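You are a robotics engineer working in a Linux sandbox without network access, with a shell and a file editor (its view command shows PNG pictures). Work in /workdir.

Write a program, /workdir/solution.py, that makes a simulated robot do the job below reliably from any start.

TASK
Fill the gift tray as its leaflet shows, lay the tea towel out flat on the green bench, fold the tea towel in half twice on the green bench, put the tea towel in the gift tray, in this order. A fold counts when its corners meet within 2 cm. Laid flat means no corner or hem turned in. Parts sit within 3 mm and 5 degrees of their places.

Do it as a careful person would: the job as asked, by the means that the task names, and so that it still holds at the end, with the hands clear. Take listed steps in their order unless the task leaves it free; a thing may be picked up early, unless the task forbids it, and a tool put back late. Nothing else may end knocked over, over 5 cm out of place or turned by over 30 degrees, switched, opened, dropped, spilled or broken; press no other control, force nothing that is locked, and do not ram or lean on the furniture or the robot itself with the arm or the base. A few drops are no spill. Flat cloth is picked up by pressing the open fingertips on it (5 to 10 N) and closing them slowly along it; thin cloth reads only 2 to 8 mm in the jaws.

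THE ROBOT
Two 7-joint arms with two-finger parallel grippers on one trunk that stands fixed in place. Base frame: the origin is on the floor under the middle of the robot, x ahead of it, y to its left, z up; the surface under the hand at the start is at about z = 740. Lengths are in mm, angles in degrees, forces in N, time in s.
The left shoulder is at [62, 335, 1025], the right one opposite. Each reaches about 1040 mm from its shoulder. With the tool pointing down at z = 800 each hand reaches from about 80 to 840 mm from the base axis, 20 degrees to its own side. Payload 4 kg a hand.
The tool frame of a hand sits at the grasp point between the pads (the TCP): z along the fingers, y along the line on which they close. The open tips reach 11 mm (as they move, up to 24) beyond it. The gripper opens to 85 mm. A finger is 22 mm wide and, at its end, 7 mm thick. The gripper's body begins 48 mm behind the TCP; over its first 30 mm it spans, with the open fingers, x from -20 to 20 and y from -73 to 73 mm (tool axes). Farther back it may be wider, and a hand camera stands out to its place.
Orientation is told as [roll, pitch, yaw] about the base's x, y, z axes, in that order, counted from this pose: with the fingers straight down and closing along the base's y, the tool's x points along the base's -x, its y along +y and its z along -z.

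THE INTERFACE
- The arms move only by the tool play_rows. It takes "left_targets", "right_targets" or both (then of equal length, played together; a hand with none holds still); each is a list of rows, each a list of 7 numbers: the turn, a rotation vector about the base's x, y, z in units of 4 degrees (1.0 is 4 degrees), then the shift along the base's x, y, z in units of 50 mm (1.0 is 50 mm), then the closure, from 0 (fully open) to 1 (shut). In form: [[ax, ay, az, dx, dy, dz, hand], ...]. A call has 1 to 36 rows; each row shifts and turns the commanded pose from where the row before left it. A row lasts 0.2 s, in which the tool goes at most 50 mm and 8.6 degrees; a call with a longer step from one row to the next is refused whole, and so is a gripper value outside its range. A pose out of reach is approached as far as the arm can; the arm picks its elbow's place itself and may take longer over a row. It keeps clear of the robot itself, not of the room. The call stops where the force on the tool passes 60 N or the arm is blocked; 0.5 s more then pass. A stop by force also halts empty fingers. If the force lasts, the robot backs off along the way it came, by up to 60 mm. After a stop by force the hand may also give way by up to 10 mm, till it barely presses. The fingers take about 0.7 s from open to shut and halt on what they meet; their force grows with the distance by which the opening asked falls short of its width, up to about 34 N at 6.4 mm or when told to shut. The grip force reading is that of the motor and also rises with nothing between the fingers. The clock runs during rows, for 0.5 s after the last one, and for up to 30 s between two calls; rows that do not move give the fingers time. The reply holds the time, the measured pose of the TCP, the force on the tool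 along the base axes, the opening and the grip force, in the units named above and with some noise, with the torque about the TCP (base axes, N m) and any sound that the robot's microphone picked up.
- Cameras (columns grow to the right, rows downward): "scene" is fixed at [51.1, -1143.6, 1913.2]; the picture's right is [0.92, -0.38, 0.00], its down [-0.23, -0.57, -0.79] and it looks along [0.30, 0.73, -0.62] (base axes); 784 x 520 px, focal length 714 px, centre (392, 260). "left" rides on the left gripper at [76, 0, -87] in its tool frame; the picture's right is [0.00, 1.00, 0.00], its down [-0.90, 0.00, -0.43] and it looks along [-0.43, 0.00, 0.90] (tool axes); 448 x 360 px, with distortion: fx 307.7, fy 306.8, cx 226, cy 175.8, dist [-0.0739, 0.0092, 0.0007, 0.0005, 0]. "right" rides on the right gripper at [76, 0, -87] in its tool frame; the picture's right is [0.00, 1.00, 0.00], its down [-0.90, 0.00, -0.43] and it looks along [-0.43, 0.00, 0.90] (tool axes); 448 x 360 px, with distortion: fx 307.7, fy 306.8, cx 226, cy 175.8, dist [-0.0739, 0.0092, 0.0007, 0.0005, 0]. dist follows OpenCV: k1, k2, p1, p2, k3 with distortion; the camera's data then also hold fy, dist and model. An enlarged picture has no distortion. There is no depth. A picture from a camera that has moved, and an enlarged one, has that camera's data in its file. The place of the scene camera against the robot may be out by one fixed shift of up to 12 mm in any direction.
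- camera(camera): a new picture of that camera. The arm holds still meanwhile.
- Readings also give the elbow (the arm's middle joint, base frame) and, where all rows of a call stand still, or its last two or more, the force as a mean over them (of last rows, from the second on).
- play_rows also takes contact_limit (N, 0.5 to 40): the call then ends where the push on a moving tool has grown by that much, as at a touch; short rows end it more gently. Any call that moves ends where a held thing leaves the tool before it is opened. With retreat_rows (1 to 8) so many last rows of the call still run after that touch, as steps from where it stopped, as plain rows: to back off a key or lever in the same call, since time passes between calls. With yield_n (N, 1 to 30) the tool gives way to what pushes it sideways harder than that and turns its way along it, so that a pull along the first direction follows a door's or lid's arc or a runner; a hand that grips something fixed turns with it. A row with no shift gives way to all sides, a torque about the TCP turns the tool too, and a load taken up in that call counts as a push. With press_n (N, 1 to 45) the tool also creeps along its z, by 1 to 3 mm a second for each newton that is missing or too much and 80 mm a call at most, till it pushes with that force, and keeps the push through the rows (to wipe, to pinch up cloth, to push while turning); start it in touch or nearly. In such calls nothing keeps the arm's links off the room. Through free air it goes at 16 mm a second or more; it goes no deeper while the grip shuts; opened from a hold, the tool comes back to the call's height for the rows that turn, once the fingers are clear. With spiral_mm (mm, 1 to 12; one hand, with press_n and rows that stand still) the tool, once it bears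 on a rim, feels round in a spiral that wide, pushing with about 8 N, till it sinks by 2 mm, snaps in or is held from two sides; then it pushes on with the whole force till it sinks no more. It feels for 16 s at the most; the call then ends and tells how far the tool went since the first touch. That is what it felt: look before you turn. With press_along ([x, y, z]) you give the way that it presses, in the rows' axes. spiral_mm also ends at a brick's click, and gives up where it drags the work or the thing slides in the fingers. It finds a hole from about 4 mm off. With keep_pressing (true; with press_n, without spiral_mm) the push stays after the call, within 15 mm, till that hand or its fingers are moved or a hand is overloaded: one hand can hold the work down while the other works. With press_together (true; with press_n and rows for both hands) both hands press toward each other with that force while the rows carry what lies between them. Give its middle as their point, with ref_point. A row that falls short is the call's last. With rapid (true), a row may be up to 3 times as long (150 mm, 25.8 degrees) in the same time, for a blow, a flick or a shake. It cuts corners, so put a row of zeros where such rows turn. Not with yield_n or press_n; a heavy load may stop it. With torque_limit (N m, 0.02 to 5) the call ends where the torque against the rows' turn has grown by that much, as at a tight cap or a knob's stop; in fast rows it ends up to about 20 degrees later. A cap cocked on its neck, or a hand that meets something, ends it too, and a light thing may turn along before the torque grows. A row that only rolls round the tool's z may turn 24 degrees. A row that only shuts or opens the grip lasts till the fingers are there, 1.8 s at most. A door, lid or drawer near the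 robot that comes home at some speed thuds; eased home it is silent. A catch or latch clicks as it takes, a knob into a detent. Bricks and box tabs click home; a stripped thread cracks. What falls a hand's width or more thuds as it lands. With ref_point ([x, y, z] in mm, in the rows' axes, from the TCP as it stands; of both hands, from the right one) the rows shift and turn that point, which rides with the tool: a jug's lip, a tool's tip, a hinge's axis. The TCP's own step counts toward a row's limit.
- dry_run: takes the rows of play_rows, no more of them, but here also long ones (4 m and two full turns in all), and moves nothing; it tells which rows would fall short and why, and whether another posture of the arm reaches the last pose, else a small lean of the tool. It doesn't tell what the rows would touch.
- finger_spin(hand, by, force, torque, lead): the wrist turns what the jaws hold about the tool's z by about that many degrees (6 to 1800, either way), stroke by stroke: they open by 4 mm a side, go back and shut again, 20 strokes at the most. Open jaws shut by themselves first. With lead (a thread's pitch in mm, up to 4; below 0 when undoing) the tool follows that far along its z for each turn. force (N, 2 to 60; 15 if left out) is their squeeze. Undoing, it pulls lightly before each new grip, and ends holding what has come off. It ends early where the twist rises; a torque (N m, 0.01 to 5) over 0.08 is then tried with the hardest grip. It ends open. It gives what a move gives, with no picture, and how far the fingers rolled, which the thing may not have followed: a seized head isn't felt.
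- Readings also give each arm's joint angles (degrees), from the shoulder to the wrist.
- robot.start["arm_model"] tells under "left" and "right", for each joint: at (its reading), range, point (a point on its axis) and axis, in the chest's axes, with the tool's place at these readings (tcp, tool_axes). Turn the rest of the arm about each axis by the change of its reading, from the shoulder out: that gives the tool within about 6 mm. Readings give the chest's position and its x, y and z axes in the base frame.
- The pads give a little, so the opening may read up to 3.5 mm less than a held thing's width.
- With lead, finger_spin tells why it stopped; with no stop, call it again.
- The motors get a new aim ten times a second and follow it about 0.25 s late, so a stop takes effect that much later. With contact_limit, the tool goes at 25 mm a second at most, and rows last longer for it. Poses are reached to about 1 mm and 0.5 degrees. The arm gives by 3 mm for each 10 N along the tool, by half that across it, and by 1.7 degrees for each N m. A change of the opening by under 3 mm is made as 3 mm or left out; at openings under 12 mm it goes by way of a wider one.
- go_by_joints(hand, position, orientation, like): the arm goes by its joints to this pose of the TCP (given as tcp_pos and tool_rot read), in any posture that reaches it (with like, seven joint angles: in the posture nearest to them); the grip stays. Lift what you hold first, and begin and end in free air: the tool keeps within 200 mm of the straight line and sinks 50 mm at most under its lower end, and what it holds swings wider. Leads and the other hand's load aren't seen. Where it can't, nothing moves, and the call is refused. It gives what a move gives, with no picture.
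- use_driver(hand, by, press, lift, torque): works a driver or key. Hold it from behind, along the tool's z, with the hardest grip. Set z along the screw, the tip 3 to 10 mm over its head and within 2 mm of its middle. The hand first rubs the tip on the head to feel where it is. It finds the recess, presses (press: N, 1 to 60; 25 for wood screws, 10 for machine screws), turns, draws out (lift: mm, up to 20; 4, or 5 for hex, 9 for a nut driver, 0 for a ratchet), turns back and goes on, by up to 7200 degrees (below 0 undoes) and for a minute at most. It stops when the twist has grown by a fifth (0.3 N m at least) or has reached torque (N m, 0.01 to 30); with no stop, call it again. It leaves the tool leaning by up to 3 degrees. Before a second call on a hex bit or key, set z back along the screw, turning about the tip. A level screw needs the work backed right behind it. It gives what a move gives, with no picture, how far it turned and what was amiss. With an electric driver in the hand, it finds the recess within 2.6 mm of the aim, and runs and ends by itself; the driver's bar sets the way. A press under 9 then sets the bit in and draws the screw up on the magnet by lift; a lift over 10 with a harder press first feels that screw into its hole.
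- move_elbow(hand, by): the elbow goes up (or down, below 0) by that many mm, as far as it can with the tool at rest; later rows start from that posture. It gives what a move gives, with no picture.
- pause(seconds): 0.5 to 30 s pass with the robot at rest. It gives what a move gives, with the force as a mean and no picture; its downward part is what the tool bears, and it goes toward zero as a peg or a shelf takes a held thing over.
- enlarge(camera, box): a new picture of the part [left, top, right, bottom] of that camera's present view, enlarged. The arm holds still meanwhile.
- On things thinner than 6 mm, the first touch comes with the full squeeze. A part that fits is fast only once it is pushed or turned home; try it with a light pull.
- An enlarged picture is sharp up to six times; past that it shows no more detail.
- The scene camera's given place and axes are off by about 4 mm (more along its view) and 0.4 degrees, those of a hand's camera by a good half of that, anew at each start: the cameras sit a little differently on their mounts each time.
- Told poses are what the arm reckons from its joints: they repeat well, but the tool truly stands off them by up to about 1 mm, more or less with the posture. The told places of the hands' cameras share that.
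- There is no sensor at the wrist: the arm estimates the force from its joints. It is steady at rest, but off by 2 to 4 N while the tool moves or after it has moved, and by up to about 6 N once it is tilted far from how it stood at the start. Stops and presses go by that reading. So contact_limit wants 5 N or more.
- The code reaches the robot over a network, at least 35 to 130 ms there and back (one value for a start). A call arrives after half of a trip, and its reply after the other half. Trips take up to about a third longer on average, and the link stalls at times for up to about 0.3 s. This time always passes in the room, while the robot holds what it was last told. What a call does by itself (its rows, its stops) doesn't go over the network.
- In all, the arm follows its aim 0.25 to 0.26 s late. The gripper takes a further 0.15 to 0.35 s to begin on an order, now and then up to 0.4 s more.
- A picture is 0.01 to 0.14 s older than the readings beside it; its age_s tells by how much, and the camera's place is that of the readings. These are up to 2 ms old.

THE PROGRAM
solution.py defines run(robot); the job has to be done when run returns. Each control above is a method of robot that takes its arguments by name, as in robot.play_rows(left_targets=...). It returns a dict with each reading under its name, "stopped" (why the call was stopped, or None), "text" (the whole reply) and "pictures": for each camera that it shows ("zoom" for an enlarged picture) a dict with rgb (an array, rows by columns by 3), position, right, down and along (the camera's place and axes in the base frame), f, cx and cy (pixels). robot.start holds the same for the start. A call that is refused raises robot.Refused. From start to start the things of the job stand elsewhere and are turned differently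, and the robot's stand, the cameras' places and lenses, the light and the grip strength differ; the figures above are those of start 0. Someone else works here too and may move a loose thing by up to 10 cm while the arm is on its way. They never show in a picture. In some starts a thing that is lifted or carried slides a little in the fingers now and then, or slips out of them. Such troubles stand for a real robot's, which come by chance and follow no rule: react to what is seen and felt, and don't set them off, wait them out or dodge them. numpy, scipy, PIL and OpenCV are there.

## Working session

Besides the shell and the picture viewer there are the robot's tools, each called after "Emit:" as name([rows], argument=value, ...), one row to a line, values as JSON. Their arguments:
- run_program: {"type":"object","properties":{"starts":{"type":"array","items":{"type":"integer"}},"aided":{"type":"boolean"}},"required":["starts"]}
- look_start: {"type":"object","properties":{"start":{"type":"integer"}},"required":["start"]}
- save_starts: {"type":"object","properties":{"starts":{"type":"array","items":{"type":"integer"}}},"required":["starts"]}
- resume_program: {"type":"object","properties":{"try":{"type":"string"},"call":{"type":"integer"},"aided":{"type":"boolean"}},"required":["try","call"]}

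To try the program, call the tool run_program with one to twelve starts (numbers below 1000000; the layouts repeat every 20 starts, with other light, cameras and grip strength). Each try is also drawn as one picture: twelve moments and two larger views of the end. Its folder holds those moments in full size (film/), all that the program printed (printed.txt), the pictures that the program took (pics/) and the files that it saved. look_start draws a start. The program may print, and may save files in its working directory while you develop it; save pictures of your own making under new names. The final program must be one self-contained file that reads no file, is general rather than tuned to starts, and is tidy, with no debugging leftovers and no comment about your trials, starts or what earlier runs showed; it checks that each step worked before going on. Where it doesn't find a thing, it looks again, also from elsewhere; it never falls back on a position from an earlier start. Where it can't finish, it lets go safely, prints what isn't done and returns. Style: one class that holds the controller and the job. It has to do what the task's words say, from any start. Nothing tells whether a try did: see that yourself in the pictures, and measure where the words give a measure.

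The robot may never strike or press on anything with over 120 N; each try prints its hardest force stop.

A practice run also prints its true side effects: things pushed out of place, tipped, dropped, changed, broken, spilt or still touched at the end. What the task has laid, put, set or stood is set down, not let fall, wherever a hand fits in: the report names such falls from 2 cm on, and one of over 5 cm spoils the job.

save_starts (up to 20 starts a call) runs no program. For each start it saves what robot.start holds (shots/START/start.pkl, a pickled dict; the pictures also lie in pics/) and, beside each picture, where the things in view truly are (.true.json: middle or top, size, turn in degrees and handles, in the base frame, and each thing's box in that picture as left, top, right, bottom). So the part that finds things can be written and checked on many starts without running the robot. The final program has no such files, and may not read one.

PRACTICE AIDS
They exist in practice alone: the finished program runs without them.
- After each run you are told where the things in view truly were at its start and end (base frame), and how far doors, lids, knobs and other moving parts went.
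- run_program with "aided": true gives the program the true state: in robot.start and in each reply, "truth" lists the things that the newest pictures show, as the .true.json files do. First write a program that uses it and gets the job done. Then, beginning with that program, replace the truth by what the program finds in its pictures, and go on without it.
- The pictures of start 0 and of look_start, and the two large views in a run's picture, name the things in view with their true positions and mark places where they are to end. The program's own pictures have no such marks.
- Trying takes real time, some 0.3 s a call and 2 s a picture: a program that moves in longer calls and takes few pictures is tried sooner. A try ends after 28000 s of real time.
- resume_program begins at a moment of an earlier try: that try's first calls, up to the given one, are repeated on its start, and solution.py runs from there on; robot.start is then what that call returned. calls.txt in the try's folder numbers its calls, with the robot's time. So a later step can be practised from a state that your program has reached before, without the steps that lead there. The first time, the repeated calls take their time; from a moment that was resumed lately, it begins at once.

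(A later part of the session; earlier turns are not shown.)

```bash
cd /workdir && ls -la dev exp tools && cat -A dev/10_head.py | head -5 && cat dev/10_head.py
```

```text
dev:
total 120
drwxr-xr-x  2 agent agent  4096 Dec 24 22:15 .
drwxr-xr-x 11 agent agent  4096 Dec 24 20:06 ..
-rw-r--r--  1 agent agent  2915 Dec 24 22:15 10_head.py
-rw-r--r--  1 agent agent  6398 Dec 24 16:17 20_arms.py
-rw-r--r--  1 agent agent 17684 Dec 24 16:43 30_see.py
-rw-r--r--  1 agent agent  5342 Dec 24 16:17 40_room.py
-rw-r--r--  1 agent agent 11914 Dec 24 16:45 50_fill.py
-rw-r--r--  1 agent agent  7100 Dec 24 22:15 60_towel.py
-rw-r--r--  1 agent agent 18931 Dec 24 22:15 70_cloth.py
-rw-r--r--  1 agent agent  3122 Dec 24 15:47 base0.py
-rw-r--r--  1 agent agent  6241 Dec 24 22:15 dbg.py
-rw-r--r--  1 agent agent 16703 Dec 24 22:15 dbg_old.py

exp:
total 152
drwxr-xr-x  2 agent agent 4096 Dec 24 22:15 .
drwxr-xr-x 11 agent agent 4096 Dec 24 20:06 ..
-rw-r--r--  1 agent agent  201 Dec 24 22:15 all.py
-rw-r--r--  1 agent agent  735 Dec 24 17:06 c1.py
-rw-r--r--  1 agent agent 1158 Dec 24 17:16 c2.py
-rw-r--r--  1 agent agent 1784 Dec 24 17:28 c3.py
-rw-r--r--  1 agent agent 1951 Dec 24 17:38 c4.py
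-rw-r--r--  1 agent agent 1017 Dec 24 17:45 c5.py
-rw-r--r--  1 agent agent 1067 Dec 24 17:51 c6.py
-rw-r--r--  1 agent agent 1477 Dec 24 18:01 c7.py
-rw-r--r--  1 agent agent 1385 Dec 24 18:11 d1.py
-rw-r--r--  1 agent agent  784 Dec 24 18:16 d2.py
-rw-r--r--  1 agent agent  931 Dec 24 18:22 d3.py
-rw-r--r--  1 agent agent  698 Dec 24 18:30 d4.py
-rw-r--r--  1 agent agent  724 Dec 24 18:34 d5.py
-rw-r--r--  1 agent agent  766 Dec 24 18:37 d6.py
-rw-r--r--  1 agent agent  953 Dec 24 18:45 d7.py
-rw-r--r--  1 agent agent 1239 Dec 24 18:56 d8.py
-rw-r--r--  1 agent agent  732 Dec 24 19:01 d9.py
-rw-r--r--  1 agent agent 1237 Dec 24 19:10 e1.py
-rw-r--r--  1 agent agent 1575 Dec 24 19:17 e2.py
-rw-r--r--  1 agent agent 1671 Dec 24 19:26 e3.py
-rw-r--r--  1 agent agent  938 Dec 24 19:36 f1.py
-rw-r--r--  1 agent agent 1107 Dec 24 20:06 f2.py
-rw-r--r--  1 agent agent  738 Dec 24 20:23 f3.py
-rw-r--r--  1 agent agent 1236 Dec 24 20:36 f4.py
-rw-r--r--  1 agent agent 1288 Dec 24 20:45 f5.py
-rw-r--r--  1 agent agent  873 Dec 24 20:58 f6.py
-rw-r--r--  1 agent agent 1302 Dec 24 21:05 f7.py
-rw-r--r--  1 agent agent  789 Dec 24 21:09 f8.py
-rw-r--r--  1 agent agent 1761 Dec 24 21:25 f9.py
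-rw-r--r--  1 agent agent   86 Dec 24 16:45 fill.py
-rw-r--r--  1 agent agent 1002 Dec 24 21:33 g1.py
-rw-r--r--  1 agent agent 1275 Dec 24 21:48 g2.py
-rw-r--r--  1 agent agent 1786 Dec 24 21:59 g3.py
-rw-r--r--  1 agent agent   24 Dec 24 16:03 none.py
-rw-r--r--  1 agent agent 1051 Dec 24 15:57 survey.py
-rw-r--r--  1 agent agent  238 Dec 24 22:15 towel.py

tools:
total 40
drwxr-xr-x  2 agent agent 4096 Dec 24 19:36 .
drwxr-xr-x 11 agent agent 4096 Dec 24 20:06 ..
-rw-r--r--  1 agent agent  526 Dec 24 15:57 build.py
-rw-r--r--  1 agent agent 1062 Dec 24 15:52 geo.py
-rwxr-xr-x  1 agent agent  371 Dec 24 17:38 last.sh
-rw-r--r--  1 agent agent 1255 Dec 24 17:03 lg.py
-rw-r--r--  1 agent agent  763 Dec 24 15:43 mont.py
-rw-r--r--  1 agent agent 1078 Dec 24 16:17 off.py
-rwxr-xr-x  1 agent agent  443 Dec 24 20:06 res.sh
-rw-r--r--  1 agent agent  729 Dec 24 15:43 truth.py
"""Fill the gift tray, then spread the tea towel, fold it twice and lay it in the tray.$
$
Lengths are in mm and angles in degrees, in the robot's base frame. A hand's attitude is$
(yaw, tilt, lean): a turn about the vertical, about the line on which the fingers close and$
across that line. All seeing is done with the cameras on the hands.$
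"""Fill the gift tray, then spread the tea towel, fold it twice and lay it in the tray.

Lengths are in mm and angles in degrees, in the robot's base frame. A hand's attitude is
(yaw, tilt, lean): a turn about the vertical, about the line on which the fingers close and
across that line. All seeing is done with the cameras on the hands.
"""
import itertools
from collections import namedtuple

import cv2
import numpy as np
from scipy import ndimage, optimize
from scipy.spatial.transform import Rotation

JOBS = ("fill the gift tray", "lay the tea towel out flat", "fold the tea towel twice", "put the tea towel in the tray")

BENCH = 740.0
HANDS = ("left", "right")
SIDE = {"left": 1.0, "right": -1.0}
SHOULDER = {"left": np.array([62.0, 335.0, 1025.0]), "right": np.array([62.0, -335.0, 1025.0])}
CAMERA = np.array([76.0, 0.0, -87.0])  # in the tool frame
CAMERA_PITCH = 25.5
WRIST = 309.0  # from the TCP back to the wrist's bend
FULL_OPENING = 85.0
TIP_FRONT = 8.7  # where the camera sees the fingertips' rounded front edge, along the tool's x
HOME = {  # position, attitude and joint angles
    "left": ((450.0, 240.0, 1110.0), (90.0, 0.0, 0.0), (22.0, 11.0, 12.0, 84.0, -2.0, 85.0, 77.0)),
    "right": ((470.0, -170.0, 1110.0), (-90.0, 0.0, 0.0), (24.0, 16.0, 0.0, 78.0, 0.0, 86.0, 66.0)),
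}
DOWN = np.diag([-1.0, 1.0, -1.0])
UP = np.array([0.0, 0.0, 1.0])

# The map of the bench: cell [i, j] lies at MAP_ORIGIN + CELL * (i, j).
MAP_ORIGIN, MAP_SHAPE, CELL = np.array([140.0, -720.0]), (430, 690), 2.0

# A tint is (log red/green, log blue/green) less that of the bench.
WOOD = (0.38, -0.08)

# rings: (radius, depth under the top) of the edges seen from above; grip: how far the
# fingertips come down the side; spot: radius and depth of the patch that has the tint.
Part = namedtuple("Part", "radius height grip rings tint spot")
PARTS = {
    "tin": Part(25.0, 42.0, 19.0, ((25.0, 0.0),), (0.26, 0.10), (22.0, 3.0)),
    "lid": Part(28.5, 12.0, 9.0, ((28.0, 0.3),), (0.50, -0.30), (26.0, 0.0)),
    "jar": Part(17.0, 58.0, 24.0, ((17.0, 0.3), (14.5, 0.3)), (0.85, 0.14), (9.0, 12.0)),
    "cork": Part(16.5, 22.0, 9.0, ((16.2, 0.3), (16.5, 11.0)), (0.45, -0.12), (14.0, 3.0)),
    "votive": Part(20.0, 40.0, 21.0, ((20.0, 0.0),), (0.46, -0.82), (18.0, 10.0)),
}

# The tray's first axis points from its middle to the insert with the wells.
TRAY_HALF, TRAY_HEIGHT, TRAY_FLOOR, INSERT_TOP, INSERT_EDGE = 140.0, 30.0, 4.0, 22.0, 60.0
WELLS = {"tin": ((97.0, 81.0), 26.3), "jar": ((97.0, -4.5), 17.7), "votive": ((97.0, -85.0), 21.2)}
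CHAMFER = 1.6

# The leaflet's steps: a part, the well it goes to, and for a closure the part that it is pressed on.
STEPS = (("tin", "tin", None), ("lid", "tin", "tin"), ("jar", "jar", None), ("cork", "jar", "jar"), ("votive", "votive", None))
SEAT = {"tin": 8.0, "lid": 41.0, "jar": 8.0, "cork": 56.0, "votive": 8.0}  # each part's foot over the bench when it is home
```

```bash
cd /workdir && cat dev/20_arms.py dev/30_see.py
```

```text
class Failed(Exception):
    """A step that could not be done."""


class GiftTrayJob:
    def __init__(self, robot):
        self.robot = robot
        self.state = robot.start
        self.closure = {hand: 0.0 for hand in HANDS}
        self.mount_error = {hand: np.zeros(3) for hand in HANDS}
        self.bench_tint = {}
        self.grid = MAP_ORIGIN + CELL * np.stack(np.indices(MAP_SHAPE), -1)
        self.places = {}
        self.placed = []
        self.load = np.zeros((0, 3))
        self.clicked = False
        self.tray = None
        self.heights = None

    # ------------------------------------------------------------------ moving

    def call(self, control, **arguments):
        reply = getattr(self.robot, control)(**arguments)
        if "left_tcp_pos" in reply:
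            self.state = reply
            self.clicked |= any(word in str(reply.get("heard", "")) for word in ("snap", "click"))
        return reply

    def position(self, hand):
        return np.array(self.state[hand + "_tcp_pos"], float)

    def axes(self, hand):
        return Rotation.from_euler("xyz", self.state[hand + "_tool_rot"], degrees=True).as_matrix() @ DOWN

    def attitude(self, hand):
        return np.array(self.state[hand + "_tool_rot"][::-1], float)

    def opening(self, hand):
        return self.state[hand + "_opening"]

    @staticmethod
    def axes_of(attitude):
        return Rotation.from_euler("xyz", np.asarray(attitude, float)[..., ::-1], degrees=True).as_matrix() @ DOWN

    @staticmethod
    def wrap(angle):
        return (angle + 180.0) % 360.0 - 180.0

    @staticmethod
    def heading(vector):
        return np.degrees(np.arctan2(vector[1], vector[0]))

    @staticmethod
    def direction(angle):
        return np.array([np.cos(np.radians(angle)), np.sin(np.radians(angle))])

    @staticmethod
    def unit(vector):
        return np.asarray(vector, float) / max(np.linalg.norm(vector), 1e-9)

    @staticmethod
    def at(point, height):
        return np.array([point[0], point[1], height], float)

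    @staticmethod
    def other(hand):
        return "right" if hand == "left" else "left"

    def free_yaw(self, hand, position, yaw):
        """The yaw counted from the middle of the range that the last joint has at this place."""
        middle = self.heading(position[:2] - SHOULDER[hand][:2]) + (192.0 if hand == "left" else -192.0)
        return self.wrap(yaw - middle)

    def yaw_change(self, hand, position, yaw):
        """The turn that leads to this yaw at this place and keeps the last joint in its range."""
        here, now = self.position(hand), self.attitude(hand)[0]
        swing = self.wrap(self.heading(position[:2] - SHOULDER[hand][:2]) - self.heading(here[:2] - SHOULDER[hand][:2]))
        joint = self.state[hand + "_joint angles"][6] * (-1.0 if hand == "left" else 1.0)
        turns = self.wrap(yaw - now) + np.array([0.0, -360.0, 360.0])
        return turns[np.argmin(np.maximum(np.abs(joint + turns - swing), 160.0) + 0.01 * np.abs(turns))]

    def reaches(self, hand, position, attitude):
        """Whether the arm has this pose well within its range."""
        wrist = position - WRIST * self.axes_of(attitude)[:, 2] - SHOULDER[hand]
        return 265.0 < np.linalg.norm(wrist) < 715.0 and abs(self.free_yaw(hand, position, attitude[0])) < 145.0

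    def play(self, paths, still=0, **options):
        """Takes each hand through its list of (position, attitude) poses, one pose a row."""
        rows = {}
        for hand, path in paths.items():
            position, axes, rows[hand] = self.position(hand), self.axes(hand), []
            for target, attitude in path:
                turned = self.axes_of(attitude)
                turn = np.degrees(Rotation.from_matrix(turned @ axes.T).as_rotvec())
                rows[hand].append([*(turn / 4.0), *((target - position) / 50.0), self.closure[hand]])
                position, axes = target, turned
            rows[hand] += [[0.0] * 6 + [self.closure[hand]]] * still
        return self.play_rows(rows, **options)

    def play_rows(self, rows, **options):
        count = len(next(iter(rows.values())))
        size = int(np.ceil(count / np.ceil(count / 36)))
        for first in range(0, count, size):
            targets = {hand + "_targets": np.array(part[first:first + size], float).tolist() for hand, part in rows.items()}
            reply = self.call("play_rows", **targets, **options)
            if reply["stopped"]:
                break
        return reply

    def move(self, goals, step=45.0, still=0, **options):
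        """Moves the hands together on straight lines; a goal is (position, attitude), None keeps either."""
        spans, count = {}, 1
        for hand, (position, attitude) in goals.items():
            here, now = self.position(hand), self.attitude(hand)
            position = here if position is None else np.asarray(position, float)
            turn = np.zeros(3)
            if attitude is not None:
                turn = np.array([self.yaw_change(hand, position, attitude[0]), *(np.array(attitude[1:]) - now[1:])])
            spans[hand] = here, position - here, now, turn
            sweep = np.hypot(abs(turn[0]) + 0.5 * abs(turn[2]), np.abs(turn[1:]).sum())
            count = max(count, int(np.ceil(max(np.linalg.norm(position - here) / step, sweep / 8.0))))
        parts = np.arange(1, count + 1) / count
        paths = {hand: [(here + part * shift, now + part * turn) for part in parts] for hand, (here, shift, now, turn) in spans.items()}
        return self.play(paths, still, **options)

    def go(self, hand, position=None, attitude=None, **options):
        return self.move({hand: (position, attitude)}, **options)

    def shift(self, hand, by, **options):
        return self.go(hand, self.position(hand) + by, **options)

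    def settle(self, *hands):
        return self.play({hand: [] for hand in hands}, still=2)

    def set_opening(self, hands, width, rows=1):
        """Takes the fingers to this width, in as many rows."""
        target = float(np.clip(1.0 - width / FULL_OPENING, 0.0, 1.0))
        steps = {hand: np.linspace(1.0 - min(self.opening(hand) / FULL_OPENING, 1.0), target, rows + 1)[1:] for hand in hands}
        self.closure.update({hand: target for hand in hands})
        return self.play_rows({hand: [[0.0] * 6 + [value] for value in steps[hand]] for hand in hands})

    # ------------------------------------------------------------------ seeing

    def picture(self, hand, around=None, radius=None):
        """A new picture from a hand at rest; with a point and a radius, that spot enlarged."""
        if around is None:
            picture = dict(self.call("camera", camera=hand)["pictures"][hand])
        else:
            lens = self.lens(hand, self.position(hand), self.axes(hand))
            size = np.array(lens["rgb"].shape[1::-1], float)
            half = np.minimum(radius * lens["f"] / ((around - lens["position"]) @ lens["along"]) * size / size[1], size / 2)
            middle = np.clip(self.project(lens, around), half, size - half)
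            box = [int(value) for value in (*(middle - half), *(middle + half))]
            picture = dict(self.call("enlarge", camera=hand, box=box)["pictures"]["zoom"])
        return self.develop(picture, hand, self.position(hand), self.opening(hand))

    def lens(self, hand, position, axes):
        """The data of a hand's camera for some pose of the tool."""
        turned = axes @ Rotation.from_euler("y", -CAMERA_PITCH, degrees=True).as_matrix()
        return dict(self.robot.start["pictures"][hand], position=position + axes @ (CAMERA + self.mount_error[hand]),
                    right=turned[:, 1], down=-turned[:, 0], along=turned[:, 2])

    def develop(self, picture, hand, position, opening):
        """Adds the tool's pose, the tints and the mask of what the hand's own fingers leave free."""
        axes = np.column_stack([-picture["down"], picture["right"], picture["along"]])
        axes = axes @ Rotation.from_euler("y", CAMERA_PITCH, degrees=True).as_matrix()
        picture.update(hand=hand, tcp=position, axes=axes, opening=opening,
                       position=position + axes @ (CAMERA + self.mount_error[hand]))
        logs = np.log(cv2.GaussianBlur(picture["rgb"].astype(np.float32), (0, 0), 0.6) + 4.0)
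        tint = np.dstack([logs[..., 0] - logs[..., 1], logs[..., 2] - logs[..., 1], logs[..., 1]])
        if hand not in self.bench_tint:
            green = (tint[..., 0] + tint[..., 1] < -0.25) & (tint[..., 0] < -0.1) & (tint[..., 2] > 4.1)
            self.bench_tint[hand] = np.median(tint[green], axis=0)
        picture["tint"] = tint - self.bench_tint[hand]
        free = np.ones(tint.shape[:2], np.uint8)
        half, tip = opening / 2, self.tip_length(opening)
        pad = (13.0, ((half - 0.5, tip + 1), (half + 17, tip + 1), (half - 0.5, tip - 40), (half + 17, tip - 40)))
        knuckle = (20.0, ((half + 4, tip - 36), (half + 38, tip - 34), (half, tip - 50), (80.0, -62.0)))
        for width, corners in (pad, knuckle):
            for side in (-1.0, 1.0):
                outline = np.array([[x, side * y, z] for x in (-width, width) for y, z in corners])
                pixels = np.clip(self.project(picture, position + outline @ axes.T), -20000, 20000)
                cv2.fillConvexPoly(free, cv2.convexHull(pixels.astype(np.int32)), 0)
        picture["free"] = free.astype(np.float32)
        return picture

    def calibrate(self, hand, pictures):
        """Finds how far a camera is off its nominal place from where it sees the open fingers' dark pads."""
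        tip = self.tip_length(FULL_OPENING)
        x, y = np.arange(-8.0, 17.0, 0.1), np.arange(33.0, 56.0, 0.1)
        corners = []
        for side in (-1.0, 1.0):
            plane = np.stack(np.meshgrid(x, side * y, tip, indexing="ij"), -1)[:, :, 0]
            view = np.max([self.sample(picture, picture["tcp"] + plane @ picture["axes"].T, "tint")[0][..., 2] for picture in pictures], axis=0)
            inner = y[np.argmin(ndimage.gaussian_filter1d(view[np.abs(x + 2) < 3].mean(axis=0), 3, order=1))]
            front = x[np.argmax(ndimage.gaussian_filter1d(view[:, np.abs(y - inner - 2.0) < 0.5].mean(axis=1), 3, order=1))]
            corners.append([front, side * inner])
        seen = np.mean(corners, axis=0)
        scale = (corners[1][1] - corners[0][1]) / FULL_OPENING
        true = np.array([*((TIP_FRONT, 0.0) - (seen - CAMERA[:2]) / scale), tip - (tip - CAMERA[2]) / scale])
        self.mount_error[hand] = np.clip(true - CAMERA, -5.0, 5.0)
        self.note('mount', hand, self.mount_error[hand], np.array(corners).ravel())  #DBG

    @staticmethod
    def tip_length(opening):
        """How far the fingertips reach beyond the TCP."""
        return 24.3 - 0.93 * (57.0 - np.sqrt(57.0 ** 2 - (opening / 2 - 4.7) ** 2))

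    @staticmethod
    def project(picture, points):
        offset = np.asarray(points, float) - picture["position"]
        depth = np.maximum(offset @ picture["along"], 1.0)
        x, y = offset @ picture["right"] / depth, offset @ picture["down"] / depth
        if "dist" in picture:
            k1, k2, p1, p2, k3 = picture["dist"]
            square = np.minimum(x * x + y * y, 1.5)
            gain = 1 + square * (k1 + square * (k2 + square * k3))
            x, y = (x * gain + 2 * p1 * x * y + p2 * (square + 2 * x * x),
                    y * gain + 2 * p2 * x * y + p1 * (square + 2 * y * y))
        return np.stack([picture["cx"] + picture["f"] * x, picture["cy"] + picture.get("fy", picture["f"]) * y], -1)

    def sample(self, picture, points, *layers):
        """The values of some layers of a picture where an array of points shows in it."""
        pixels = self.project(picture, points).astype(np.float32)
        return [cv2.remap(picture[layer] if isinstance(layer, str) else layer, pixels[..., 0], pixels[..., 1], cv2.INTER_LINEAR)
                for layer in layers]

    def from_above(self, pictures, height, grid=None):
        """The tints on a level plane, each from the picture that sees it most steeply, and where any does."""
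        grid = self.grid if grid is None else grid
        points = np.dstack([grid, np.full(grid.shape[:2], height)])
        tints, best = np.zeros(points.shape, np.float32), np.full(grid.shape[:2], np.inf)
        for picture in pictures:
            tint, free = self.sample(picture, points, "tint", "free")
            slant = np.linalg.norm(grid - picture["position"][:2], axis=-1) / (picture["position"][2] - height)
            better = (free > 0.99) & (slant < best)
            tints[better], best[better] = tint[better], slant[better]
        return tints, best < 1.3

    @staticmethod
    def likeness(tints, tint, spread):
        return np.exp(-((tints[..., 0] - tint[0]) ** 2 + (tints[..., 1] - tint[1]) ** 2) / spread ** 2).astype(np.float32)

    @staticmethod
    def is_green(tints):
        return (tints[..., 0] < 0.13) & (tints[..., 0] + 0.5 * tints[..., 1] < 0.13) & (np.abs(tints[..., 1] + 0.05) < 0.2)

    @staticmethod
    def is_red(tints):
        return (tints[..., 0] > 0.68) & (tints[..., 1] > -0.25)

    @staticmethod
    def disc(radius, cell=CELL):
        size = int(np.ceil(radius / cell))
        return (np.hypot(*np.mgrid[-size:size + 1, -size:size + 1]) * cell <= radius).astype(np.uint8)

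    @staticmethod
    def largest(mask):
        labels, count = ndimage.label(mask)
        return labels == 1 + np.argmax(np.bincount(labels.ravel())[1:]) if count else np.zeros(mask.shape, bool)

    def in_tray_frame(self, points):
        along = self.direction(self.tray[2])
        return (np.asarray(points)[..., :2] - self.tray[:2]) @ np.array([along, [-along[1], along[0]]]).T

    def tray_point(self, point):
        along = self.direction(self.tray[2])
        return self.tray[:2] + np.asarray(point) @ np.array([along, [-along[1], along[0]]])

    def find_tray(self, pictures):
        """The tray's middle and heading, from its wooden floor and rim around the green insert."""
        tints, seen = self.from_above(pictures, BENCH + TRAY_HEIGHT)
        wood = np.minimum(1.5 * self.likeness(tints, WOOD, 0.17), 1.0)
        image = np.where(seen, wood - self.is_green(tints), 0.0).astype(np.float32)

        def match(angle, scale):
            size = int(225 / CELL / scale)
            offsets = np.stack(np.mgrid[-size:size + 1, -size:size + 1], -1) * CELL * scale
            along, across = offsets @ self.direction(angle), offsets @ self.direction(angle + 90)
            out = np.maximum(np.abs(along), np.abs(across))
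            model = np.select([out > TRAY_HALF + 12, out > TRAY_HALF, out > TRAY_HALF - 8, along > INSERT_EDGE],
                              [0.0, -2.0, np.where(along > INSERT_EDGE, 6.0, 2.0), -0.6], 0.2).astype(np.float32)
            scores = cv2.filter2D(image[::scale, ::scale], -1, model, borderType=cv2.BORDER_CONSTANT) / np.abs(model).sum()
            best = np.unravel_index(np.argmax(scores), scores.shape)
            return scores[best], (*self.grid[::scale, ::scale][best], angle)

        angles = np.arange(0.0, 360.0, 4.0) if self.tray is None else self.tray[2] + np.arange(-24.0, 25.0, 4.0)
        rough = max(match(angle, 2) for angle in angles)[1][2]
        score, tray = max(match(angle, 1) for angle in np.arange(rough - 4.0, rough + 4.1, 0.5))
        self.note('tray', round(score, 2), np.array(tray))  #DBG
        return np.array(tray) if score > 0.45 else None

    def spot_part(self, name, pictures, base=BENCH):
        """Where a round patch of the part's tint and size stands clear of its surroundings."""
        part, found = PARTS[name], []
        inner = self.disc(part.spot[0]).astype(np.float32)
        outer = self.disc(part.radius + 13).astype(np.float32)
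        hole = self.disc(part.radius + 5)
        outer -= np.pad(hole, (len(outer) - len(hole)) // 2)
        for picture in pictures:
            tints, seen = self.from_above([picture], base + part.height - part.spot[1])
            like = self.likeness(tints, part.tint, 0.45 if name == "jar" else 0.16) * seen
            if name == "jar":
                like *= np.clip((tints[..., 0] - 0.3) / 0.25, 0.0, 1.0) * (tints[..., 1] > -0.08)
            around = 1.5 * like + 0.5 * (seen & ~self.is_green(tints))
            scores = cv2.filter2D(like, -1, inner / inner.sum()) - cv2.filter2D(around.astype(np.float32), -1, outer / outer.sum())
            scores[self.heights > BENCH + 45] = -1.0
            for other, place in self.places.items():
                if other != name and other in self.placed:
                    scores[np.linalg.norm(self.grid - place[:2], axis=-1) < 20] = -1.0
            best = np.unravel_index(np.argmax(scores), scores.shape)
            found.append((scores[best], *self.grid[best]))
        score, *place = max(found)
        self.note('spot', name, np.round(np.array(found), 2).tolist())  #DBG
        return self.at(place, base + part.height) if score > 0.3 else None

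    def fit_rings(self, picture, rings, guess, reach, ways=None, normal=UP):
        """Fits circles about one axis to the edges in a picture.

        Their middle is sought within reach of the guess along two ways (level ones if left out).
        Gives the middle and the share of the circles that lies on an edge.
        """
        image = cv2.GaussianBlur(picture["rgb"].astype(np.float32), (0, 0), 1.0)
        first = self.unit(np.cross([0.0, 1.0, 0.0], normal))
        plane = np.array([first, np.cross(normal, first)])
        ways = plane if ways is None else np.asarray(ways)
        spokes = self.direction(np.arange(0, 360, 4)).T @ plane
        outline = np.concatenate([radius * spokes - below * normal for radius, below in rings])
        spokes = np.tile(spokes, (len(rings), 1))

        def edges(middles, width):
            """The contrast across each arc of 20 degrees; clutter cancels out along an arc."""
            points = middles[:, None] + outline
            outside, free = self.sample(picture, points + width * spokes, image, "free")
            inside, = self.sample(picture, points - width * spokes, image)
            step = (outside - inside) / (np.linalg.norm(outside + inside, axis=-1, keepdims=True) + 60.0)
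            step = np.clip(step, -0.06, 0.06).reshape(len(middles), -1, 5, 3)
            contrast = np.maximum(np.linalg.norm(step.mean(axis=2), axis=-1) - 0.5 * np.linalg.norm(step.std(axis=2), axis=-1), 0.0)
            return np.where(free.reshape(step.shape[:3]).min(axis=2) > 0.99, contrast, np.nan)

        def score(middles, width):
            contrast = np.nan_to_num(edges(middles, width), nan=0.006)
            return (contrast / (contrast + 0.02)).mean(axis=1)

        steps = np.arange(-reach, reach + 0.1, 0.5)
        middles = guess + np.stack(np.meshgrid(steps, steps), -1).reshape(-1, 2) @ ways
        scores = np.concatenate([score(chunk, 0.5) for chunk in np.array_split(middles, 1 + len(middles) // 1000)])
        middle = middles[np.argmax(scores)]
        best = optimize.minimize(lambda v: -score((middle + v @ ways)[None], 0.3)[0], np.zeros(2), method="Nelder-Mead",
                                 options={"initial_simplex": 0.3 * np.eye(3, 2, -1), "xatol": 0.02})
        middle = middle + best.x @ ways
        contrast = edges(middle[None], 0.5)[0].reshape(len(rings), -1)
        visible = ~np.isnan(contrast).any(axis=0)
        share = (contrast[:, visible].max(axis=0) > 0.012).sum() / max(visible.sum(), 0.6 * visible.size)
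        self.debug_rings(picture, middle + outline, share, -best.fun, (rings, guess, reach, ways, normal))  #DBG
        return middle, share

    def take_posture(self):
        """Brings both arms over the bench with the elbows upright, clear of the wall."""
        self.set_opening(HANDS, FULL_OPENING)
        self.rise(1000.0)
        for hand, (position, attitude, joints) in HOME.items():
            if abs(self.state[hand + "_joint angles"][2] - joints[2]) > 12.0:
                self.go(hand, position, attitude)
                self.call("go_by_joints", hand=hand, position=list(position), orientation=list(attitude[::-1]), like=list(joints))

    def survey(self):
        """Looks over the bench with both hands and maps what stands on it."""
        self.take_posture()
        pictures = []
        for left, right in ((240, -170), (90, -370), (-60, -420)):
            self.move({"left": ((450, left, 1110), (90, 0, 0)), "right": ((470, right, 1110), (-90, 0, 0))}, still=2)
            pictures += [self.picture(hand) for hand in HANDS]
        if self.heights is None:
            for hand in HANDS:
                self.calibrate(hand, [picture for picture in pictures if picture["hand"] == hand])
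            pictures = [self.develop(picture, picture["hand"], picture["tcp"], picture["opening"]) for picture in pictures]
        self.map_bench(pictures)
        self.dump('survey', ([{k: v for k, v in p.items() if k not in ('tint', 'free')} for p in pictures], self.truth))  #DBG
        return pictures

    def map_bench(self, pictures):
        """Finds the bench's edges and the tray, and bounds the heights of the other large things."""
        tints, seen = self.from_above(pictures, BENCH)
        green = self.is_green(tints) & seen
        bench = self.largest(cv2.morphologyEx(green.astype(np.uint8), cv2.MORPH_OPEN, self.disc(3)))
        self.front = self.grid[np.argmax(bench.sum(axis=1) > 100), 0, 0] + 8.0
        wall = self.grid[0, np.flatnonzero(bench.sum(axis=0) > 8)[-1], 1] + 2.0
        tray = self.find_tray(pictures)
        self.tray = self.tray if tray is None else tray
        things = seen & ~green & (self.grid[..., 0] > self.front + 6) & (self.grid[..., 1] < wall - 14)
        in_tray = np.zeros(MAP_SHAPE, bool)
        if self.tray is not None:
            out = np.abs(self.in_tray_frame(self.grid)).max(axis=-1)
            things &= out > TRAY_HALF + 18
            in_tray = out < TRAY_HALF + 2
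            wall = max(wall, self.grid[in_tray][:, 1].max())
        towel = self.towel_mask(tints, seen)
        large = cv2.morphologyEx((things & ~towel).astype(np.uint8), cv2.MORPH_CLOSE, self.disc(4))
        large = cv2.morphologyEx(ndimage.binary_fill_holes(large).astype(np.uint8), cv2.MORPH_OPEN, self.disc(36))
        large = cv2.dilate(large, self.disc(16)) & things
        large = ndimage.binary_fill_holes(cv2.morphologyEx(large, cv2.MORPH_CLOSE, self.disc(4)))
        shirts = self.likeness(tints, PARTS["votive"].tint, 0.4) > 0.3
        self.heights = np.full(MAP_SHAPE, BENCH)
        labels, count = ndimage.label(large)
        for label in range(1, count + 1):
            thing = labels == label
            hidden = thing | ~seen
            top = 130.0 if shirts[thing].mean() > 0.5 else 270.0
            self.heights[thing] += np.minimum(20.0 + 2.0 * CELL * ndimage.distance_transform_edt(hidden), top)[thing]
        if self.tray is not None:
            self.heights[in_tray] = BENCH + TRAY_HEIGHT
            self.heights[out < TRAY_HALF - 12] = BENCH + INSERT_TOP
            self.heights[(out < TRAY_HALF - 12) & (self.in_tray_frame(self.grid)[..., 0] < INSERT_EDGE - 4)] = BENCH + TRAY_FLOOR
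        self.heights[self.grid[..., 1] > wall] = 2000.0
        self.heap = np.minimum(2.0 * CELL * ndimage.distance_transform_edt(towel), 100.0) + 15.0 * towel
        self.note('front', self.front, 'wall', wall)  #DBG

    def towel_mask(self, tints, seen, cell=CELL):
        """The towel: the largest red patch, with the white stripes between."""
        red = self.is_red(tints) & seen
        near = cv2.dilate(red.astype(np.uint8), self.disc(13, cell)) > 0
        cloth = near & seen & (tints[..., 0] + tints[..., 1] > 0.24) & (tints[..., 1] > -0.06) | red
        cloth = cv2.morphologyEx(cloth.astype(np.uint8), cv2.MORPH_CLOSE, self.disc(2, cell))
        labels, count = ndimage.label(cloth)
        reds = np.bincount(labels[red], minlength=count + 1)
        reds[0] = 0
        return (labels == np.argmax(reds)) & (reds.max() * cell ** 2 > 2000)
```

```bash
cd /workdir && cat dev/40_room.py dev/50_fill.py
```

```text
    # ------------------------------------------------------------------ keeping clear

    def outline(self, opening):
        """Points on the outside of a hand, its wrist and the part that it carries, in the tool frame."""
        half, tip = opening / 2, self.tip_length(opening)
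        points = [[x, side * y, z] for side in (-1, 1) for x, y, z in (
            (11, half, tip), (-11, half, tip), (11, half + 8, tip), (-11, half + 8, tip), (0, half + 14, tip - 6),
            (17, half + 33, tip - 42), (-17, half + 33, tip - 42), (17, 70, -62), (-17, 70, -62), (0, 75, -90),
            (20, 12, -48), (-20, 12, -48), (-56, 20, -82), (-56, 20, -120), (68, 16, -94), (93, 16, -82),
            (101, 16, -103), (83, 48, -140))]
        for back, radius in ((105, 40), (200, 40), (310, 52)):
            points += [[*(radius * self.direction(angle)), -back] for angle in range(0, 360, 45)]
        return np.vstack([points, self.load])

    def obstacles(self, near, skip=(), towel=True):
        """What stands around a place, as columns (x, y, top)."""
        heights = np.maximum(self.heights, BENCH + self.heap) if towel else self.heights.copy()
        for name, top in self.places.items():
            if name not in skip:
                inside = np.linalg.norm(self.grid - top[:2], axis=-1) < PARTS[name].radius + 2
                heights[inside] = np.maximum(heights[inside], top[2])
        grid, heights = self.grid[::2, ::2], ndimage.maximum_filter(heights, 2)[::2, ::2]
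        keep = (heights > BENCH + 1) & (np.linalg.norm(grid - near[:2], axis=-1) < 230)
        return np.vstack([np.column_stack([grid[keep], heights[keep]]), [near[0], near[1], 0.0]]).astype(np.float32)

    def clearance(self, columns, position, attitude, opening):
        points = (position + self.outline(opening) @ self.axes_of(attitude).T).astype(np.float32)
        gaps = points[:, None] - columns[columns[:, 2] > points[:, 2].min() - 40]
        gaps[..., 2] = np.maximum(gaps[..., 2], 0.0)
        return float(np.sqrt((gaps ** 2).sum(axis=-1).min(initial=1600.0)))

    def best_attitude(self, hand, point, reach, opening, tilts, skip=(), prefer=90.0):
        """The (merit, attitude) that leaves most room when the spot at reach along the fingers is at the point."""
        columns, options = self.obstacles(point, skip), [(-np.inf, None)]
        for tilt in tilts:
            for yaw in range(0, 360, 10):
                attitude = np.array([yaw, tilt, 0.0])
                position = point - reach * self.axes_of(attitude)[:, 2]
                if self.reaches(hand, position, attitude) and self.reaches(hand, position + 100 * UP, attitude):
                    room = min(self.clearance(columns, position, attitude, opening), 14.0)
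                    options.append((room - 0.02 * abs(self.wrap(yaw - prefer)) - 0.2 * abs(tilt), attitude))
        return max(options, key=lambda option: option[0])

    def rise(self, height=930.0):
        """Lifts whichever hands are lower than this, straight up."""
        low = {hand: (self.at(self.position(hand), height), None) for hand in HANDS if self.position(hand)[2] < height - 5}
        if low:
            self.move(low)

    def travel(self, hand, position, attitude, still=0, skip=()):
        """Goes up, across and down to a pose, by way of the bench's middle where the straight way is tight."""
        here, now = self.position(hand), self.attitude(hand)
        turn = np.array([self.yaw_change(hand, position, attitude[0]), attitude[1] - now[1], attitude[2] - now[2]])
        routes = []
        for lift in (0.0, 20.0, 40.0, 70.0, 110.0):
            level = max(here[2], position[2]) + lift
            start, end = (self.at(here, level), now), (self.at(position, level), now + turn)
            middle = self.at(np.clip((here[:2] + position[:2]) / 2, (400, -200), (480, 220)), level)
            routes += [[start, end], [start, (middle, now), (middle, now + turn), end]]
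        rooms = []
        for route in routes:
            rooms.append(min(self.room_along(hand, first, second, skip) for first, second in zip(route, route[1:])))
            if rooms[-1] > 8.0:
                break
        self.note('travel', hand, position, attitude, np.array(rooms))  #DBG
        stops = [*routes[int(np.argmax(np.array(rooms) - 0.3 * np.arange(len(rooms))))], (position, attitude)]
        stops = [stop for stop, before in zip(stops, [(here, now)] + stops)
                 if np.linalg.norm(stop[0] - before[0]) + np.abs(self.wrap(stop[1] - before[1])).sum() > 0.5] or stops[-1:]
        for number, stop in enumerate(stops, 1):
            reply = self.go(hand, *stop, still=still if number == len(stops) else 0)
            if reply["stopped"]:
                return False
        return True

    def room_along(self, hand, first, second, skip):
        count = 2 + int(np.linalg.norm(second[0] - first[0]) / 40 + abs(second[1][0] - first[1][0]) / 20)
        room = np.inf
        for part in np.linspace(0.0, 1.0, count):
            position, attitude = (a + part * (b - a) for a, b in zip(first, second))
            wrist = np.linalg.norm(position - WRIST * self.axes_of(attitude)[:, 2] - SHOULDER[hand])
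            room = min(room, wrist - 245.0, self.clearance(self.obstacles(position, skip), position, attitude, self.opening(hand)))
        return room

    # ------------------------------------------------------------------ filling the tray

    def fill_tray(self):
        self.take_stock()
        for name, well, under in STEPS:
            for _ in range(5):
                if self.fit_part(name, well, under):
                    break
                self.take_stock()
            else:
                raise Failed(f"the {name} is not in its place")

    def take_stock(self):
        """Finds the tray and the parts that are still to be put in."""
        pictures = self.survey()
        if self.tray is None:
            raise Failed("the gift tray was not found")
        for name, well, _ in STEPS:
            if name in self.placed:
                self.places[name][:2] = self.tray_point(WELLS[well][0])
            else:
                self.places.pop(name, None)
                top = self.spot_part(name, pictures)
                if top is not None:
                    self.places[name] = top
        self.note('stock', self.tray, self.places)  #DBG

    def plan_part(self, name, goal, under):
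        """The attitudes for picking a part up and for setting it down; they share one tilt."""
        part, plans = PARTS[name], []
        tip = self.tip_length(2 * part.radius)
        for tilt in (0.0, -8.0, -15.0):
            put = self.best_attitude("left", goal - part.grip * UP, tip, 2 * part.radius + 10, [tilt], (name, under))
            if put[1] is not None:
                pick = self.best_attitude("left", self.places[name] - part.grip * UP, tip, 2 * part.radius + 20, [tilt], (name,), put[1][0])
                plans.append((min(pick[0], put[0]) + 0.1 * (pick[0] + put[0]), pick[1], put[1]))
                if plans[-1][0] > 13.0:
                    break
        merit, pick, put = max(plans + [(-np.inf, None, None)], key=lambda plan: plan[0])
        self.note('plan', name, plans)  #DBG
        if pick is None:
            raise Failed(f"the {name} is out of reach")
        return pick, put

    def grip_pose(self, name, top, attitude):
        """Where the TCP stands when the hand holds a part whose top is at this point."""
        part = PARTS[name]
        lowest = 11.0 * abs(np.sin(np.radians(attitude[1])))
        return top - (part.grip - lowest) * UP - self.tip_length(2 * part.radius) * self.axes_of(attitude)[:, 2]

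    def fit_part(self, name, well, under):
        """Takes one part to its place. False when it has to be looked for again."""
        part = PARTS[name]
        if name not in self.places:
            return False
        goal = self.at(self.tray_point(WELLS[well][0]), BENCH + SEAT[name] + part.height)
        for _ in range(3):
            plan = self.approach_part(name, goal, under)
            if plan is None:
                return False
            held = self.grasp_part(name, plan[0])
            if held is not None:
                return self.insert_part(name, well, under, goal, plan[1], held)
        return False

    def approach_part(self, name, goal, under):
        """Brings the open hand over the part, following it if it was moved. Gives the plan."""
        part = PARTS[name]
        for _ in range(4):
            pick, put = self.plan_part(name, goal, under)
            planned = self.places[name]
            hover = self.grip_pose(name, planned, pick)
            self.rise(880.0)
            self.closure["left"] = 0.0
            self.travel("left", self.at(hover, max(hover[2] + 90.0, 880.0)), pick, still=2)
            top = self.spot_part(name, [self.picture("left")], planned[2] - part.height)
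            if top is None:
                return None
            self.places[name] = top
            if np.linalg.norm(top - planned) < 25:
                top, share = self.fit_rings(self.picture("left", top, part.radius + 22), part.rings, top, 10.0)
                self.note('over', name, top, share); self.true_part(name)  #DBG
                if share < 0.7:
                    return None
                self.places[name] = top
                return pick, put
        return None

    def grasp_part(self, name, attitude):
        """Goes down around the part and shuts on it. Gives its top and its axis in the tool frame."""
        part, top = PARTS[name], self.places[name]
        self.closure["left"] = 1.0 - (2 * part.radius + 20) / FULL_OPENING
        self.go("left", self.grip_pose(name, top, attitude) + (part.grip + 25) * UP, attitude, still=2)
        top, share = self.fit_rings(self.picture("left", top, part.radius + 16), part.rings, top, 5.0)
        self.note('near', name, top, share)  #DBG
        if share < 0.7:
            return None
        position = self.grip_pose(name, top, attitude)
        self.go("left", position + (part.grip + 8) * UP, attitude)
        if self.go("left", position, attitude, contact_limit=7)["stopped"]:
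            return None
        self.set_opening(["left"], 2 * part.radius - 6, rows=4)
        self.set_opening(["left"], 0.0)
        self.settle("left")
        if not self.holding(name):
            self.release(name)
            return None
        axes = self.axes("left")
        grasped = axes.T @ (top - self.position("left")) * (1.0, 0.0, 1.0)
        return grasped, self.sag(name, grasped, axes.T @ UP), axes.T @ UP

    def sag(self, name, top, axis):
        """How far the held part shows below where it was taken; its distance from the camera is left open."""
        picture = self.picture("left", self.position("left") + self.axes("left") @ top, PARTS[name].radius + 18)
        top, axis = picture["tcp"] + picture["axes"] @ top, picture["axes"] @ axis
        ways = np.array([-axis, 0.3 * self.unit(top - picture["position"])])
        seen, share = self.fit_rings(picture, PARTS[name].rings, top + 4.0 * ways[0], 8.0, ways, axis)
        self.note('sag', name, np.linalg.lstsq(ways.T, seen - top, rcond=None)[0], share); self.true_part(name)  #DBG
        return np.linalg.lstsq(ways.T, seen - top, rcond=None)[0][0]

    def release(self, name):
        """Opens just wide enough and draws the hand straight up."""
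        self.load = np.zeros((0, 3))
        self.set_opening(["left"], 2 * PARTS[name].radius + 11, rows=3)
        self.settle("left")
        self.shift("left", (PARTS[name].grip + 14) * UP, step=20.0)

    def holding(self, name):
        return abs(self.opening("left") - (2 * PARTS[name].radius - 0.7)) < 3.0 and self.state["left_gripper_force"] > 8.0

    def look_pose(self, goal, attitude, foot_above_mouth):
        """The lowest pose beside a part's place from which the camera sees past the carried part."""
        aside = self.axes_of(attitude)[:, 1]
        aside = aside * np.sign(aside[:2] @ (self.tray[:2] - goal[:2] + 1e-3))
        columns = self.obstacles(goal)
        for lift in np.arange(30.0, 120.0, 10.0) - foot_above_mouth:
            for side in (70.0, -70.0):
                look = goal + side * aside + lift * UP
                if self.reaches("left", look, attitude) and self.clearance(columns, look, attitude, self.opening("left")) > 9.0:
                    return look
        return goal + 70.0 * aside + 100.0 * UP

    def insert_part(self, name, well, under, goal, attitude, held):
        """Carries the held part over its place, lines the two up in the same camera and sets it in."""
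        part = PARTS[name]
        grasped, first_sag, axis = held
        source = self.position("left"), self.attitude("left")
        across = np.cross([0.0, 1.0, 0.0], axis)
        self.load = np.array([grasped - part.height * axis + part.radius * (c * across + [0.0, s, 0.0])
                              for c, s in self.direction(np.arange(0, 360, 45)).T])
        del self.places[name]
        if under:
            rings, mouth = PARTS[under].rings, self.places[under].copy()
        else:
            radius = WELLS[well][1]
            rings, mouth = ((radius + CHAMFER, 0.0), (radius, CHAMFER)), self.at(goal, BENCH + INSERT_TOP)
        depth = mouth[2] - (goal[2] - part.height)
        look = self.look_pose(self.at(mouth, goal[2]) - self.axes_of(attitude) @ grasped, attitude, -depth)
        self.shift("left", 15.0 * UP, step=15.0)
        for _ in range(3):
            if not (self.holding(name) and self.travel("left", look, attitude, still=2) and self.holding(name)):
                break
            mouth, share = self.fit_rings(self.picture("left", mouth, rings[0][0] + 20), rings, mouth, 10.0)
            slide = max(self.sag(name, grasped, axis) - first_sag, 0.0)
            self.note('mouth', name, mouth, share, 'tray frame', self.true_tray_frame(mouth), 'slide', round(slide, 1))  #DBG
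            if share < 0.7:
                break
            goal = self.at(mouth, goal[2])
            home = goal - self.axes_of(attitude) @ (grasped - slide * axis)
            self.go("left", self.at(home, look[2]), attitude)
            if self.seat_part(name, home, attitude, depth, under):
                self.release(name)
                return self.confirm_part(name, under, goal, attitude)
            self.go("left", self.at(home, look[2]), attitude, step=25.0)
        self.put_back(name, *source)
        return False

    def seat_part(self, name, home, attitude, depth, under):
        """Lowers the part till it bears, feeling for the hole if it stands on the rim."""
        self.clicked = False
        self.go("left", home + (depth + 10.0) * UP, attitude, step=25.0)
        self.go("left", home + (depth + 6.0) * UP, attitude, still=1)
        if not self.holding(name):
            return False
        self.go("left", home - 6.0 * UP, attitude, contact_limit=6, step=4.0)
        high = self.position("left")[2] - home[2]
        self.note('touch, high by', high)  #DBG
        down = [0.0, 0.0, -1.0]
        if high > max(depth - 6.0, 5.0) and self.holding(name):
            self.play({"left": []}, still=4, press_n=8, press_along=down, spiral_mm=5)
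        elif under or high > 2.0:
            self.play({"left": []}, still=3, press_n=10, press_along=down)
        high = self.position("left")[2] - home[2]
        self.note('pressed, high by', high)  #DBG
        return self.holding(name) and high < (5.0 if under else 3.5)

    def confirm_part(self, name, under, goal, attitude):
        """Checks that a part that was let go stands in its place, and presses a closure till it clicks."""
        self.settle("left")
        top, share = self.fit_rings(self.picture("left", goal, PARTS[name].radius + 16), PARTS[name].rings, goal, 7.0)
        self.note('placed', name, top - goal, share, 'clicked', self.clicked); self.true_part(name)  #DBG
        if share < 0.65 or np.linalg.norm(top - goal) > 5.0:
            return False
        self.places[name] = goal
        if under and not self.clicked:
            self.press_home(name, attitude)
            if not self.clicked:
                return False
        self.placed.append(name)
        return True

    def press_home(self, name, attitude):
        """Presses a closure with the shut fingertips till it clicks."""
        self.set_opening(["left"], 0.0)
        touch = self.places[name] - self.tip_length(0.0) * self.axes_of(attitude)[:, 2]
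        self.go("left", touch + 14.0 * UP, attitude)
        self.go("left", touch - 6.0 * UP, attitude, contact_limit=6, step=4.0)
        self.note('press touch high by', self.position("left")[2] - touch[2])  #DBG
        for force in (32, 42):
            if not self.clicked:
                self.play({"left": []}, still=6, press_n=force, press_along=[0.0, 0.0, -1.0])
        self.go("left", touch + 40.0 * UP, attitude)

    def put_back(self, name, position, attitude):
        """Sets a part that is still in the hand down where it came from."""
        if self.holding(name):
            self.travel("left", position + 15.0 * UP, attitude)
            self.go("left", position - 10.0 * UP, attitude, contact_limit=6, step=4.0)
        self.release(name)
```

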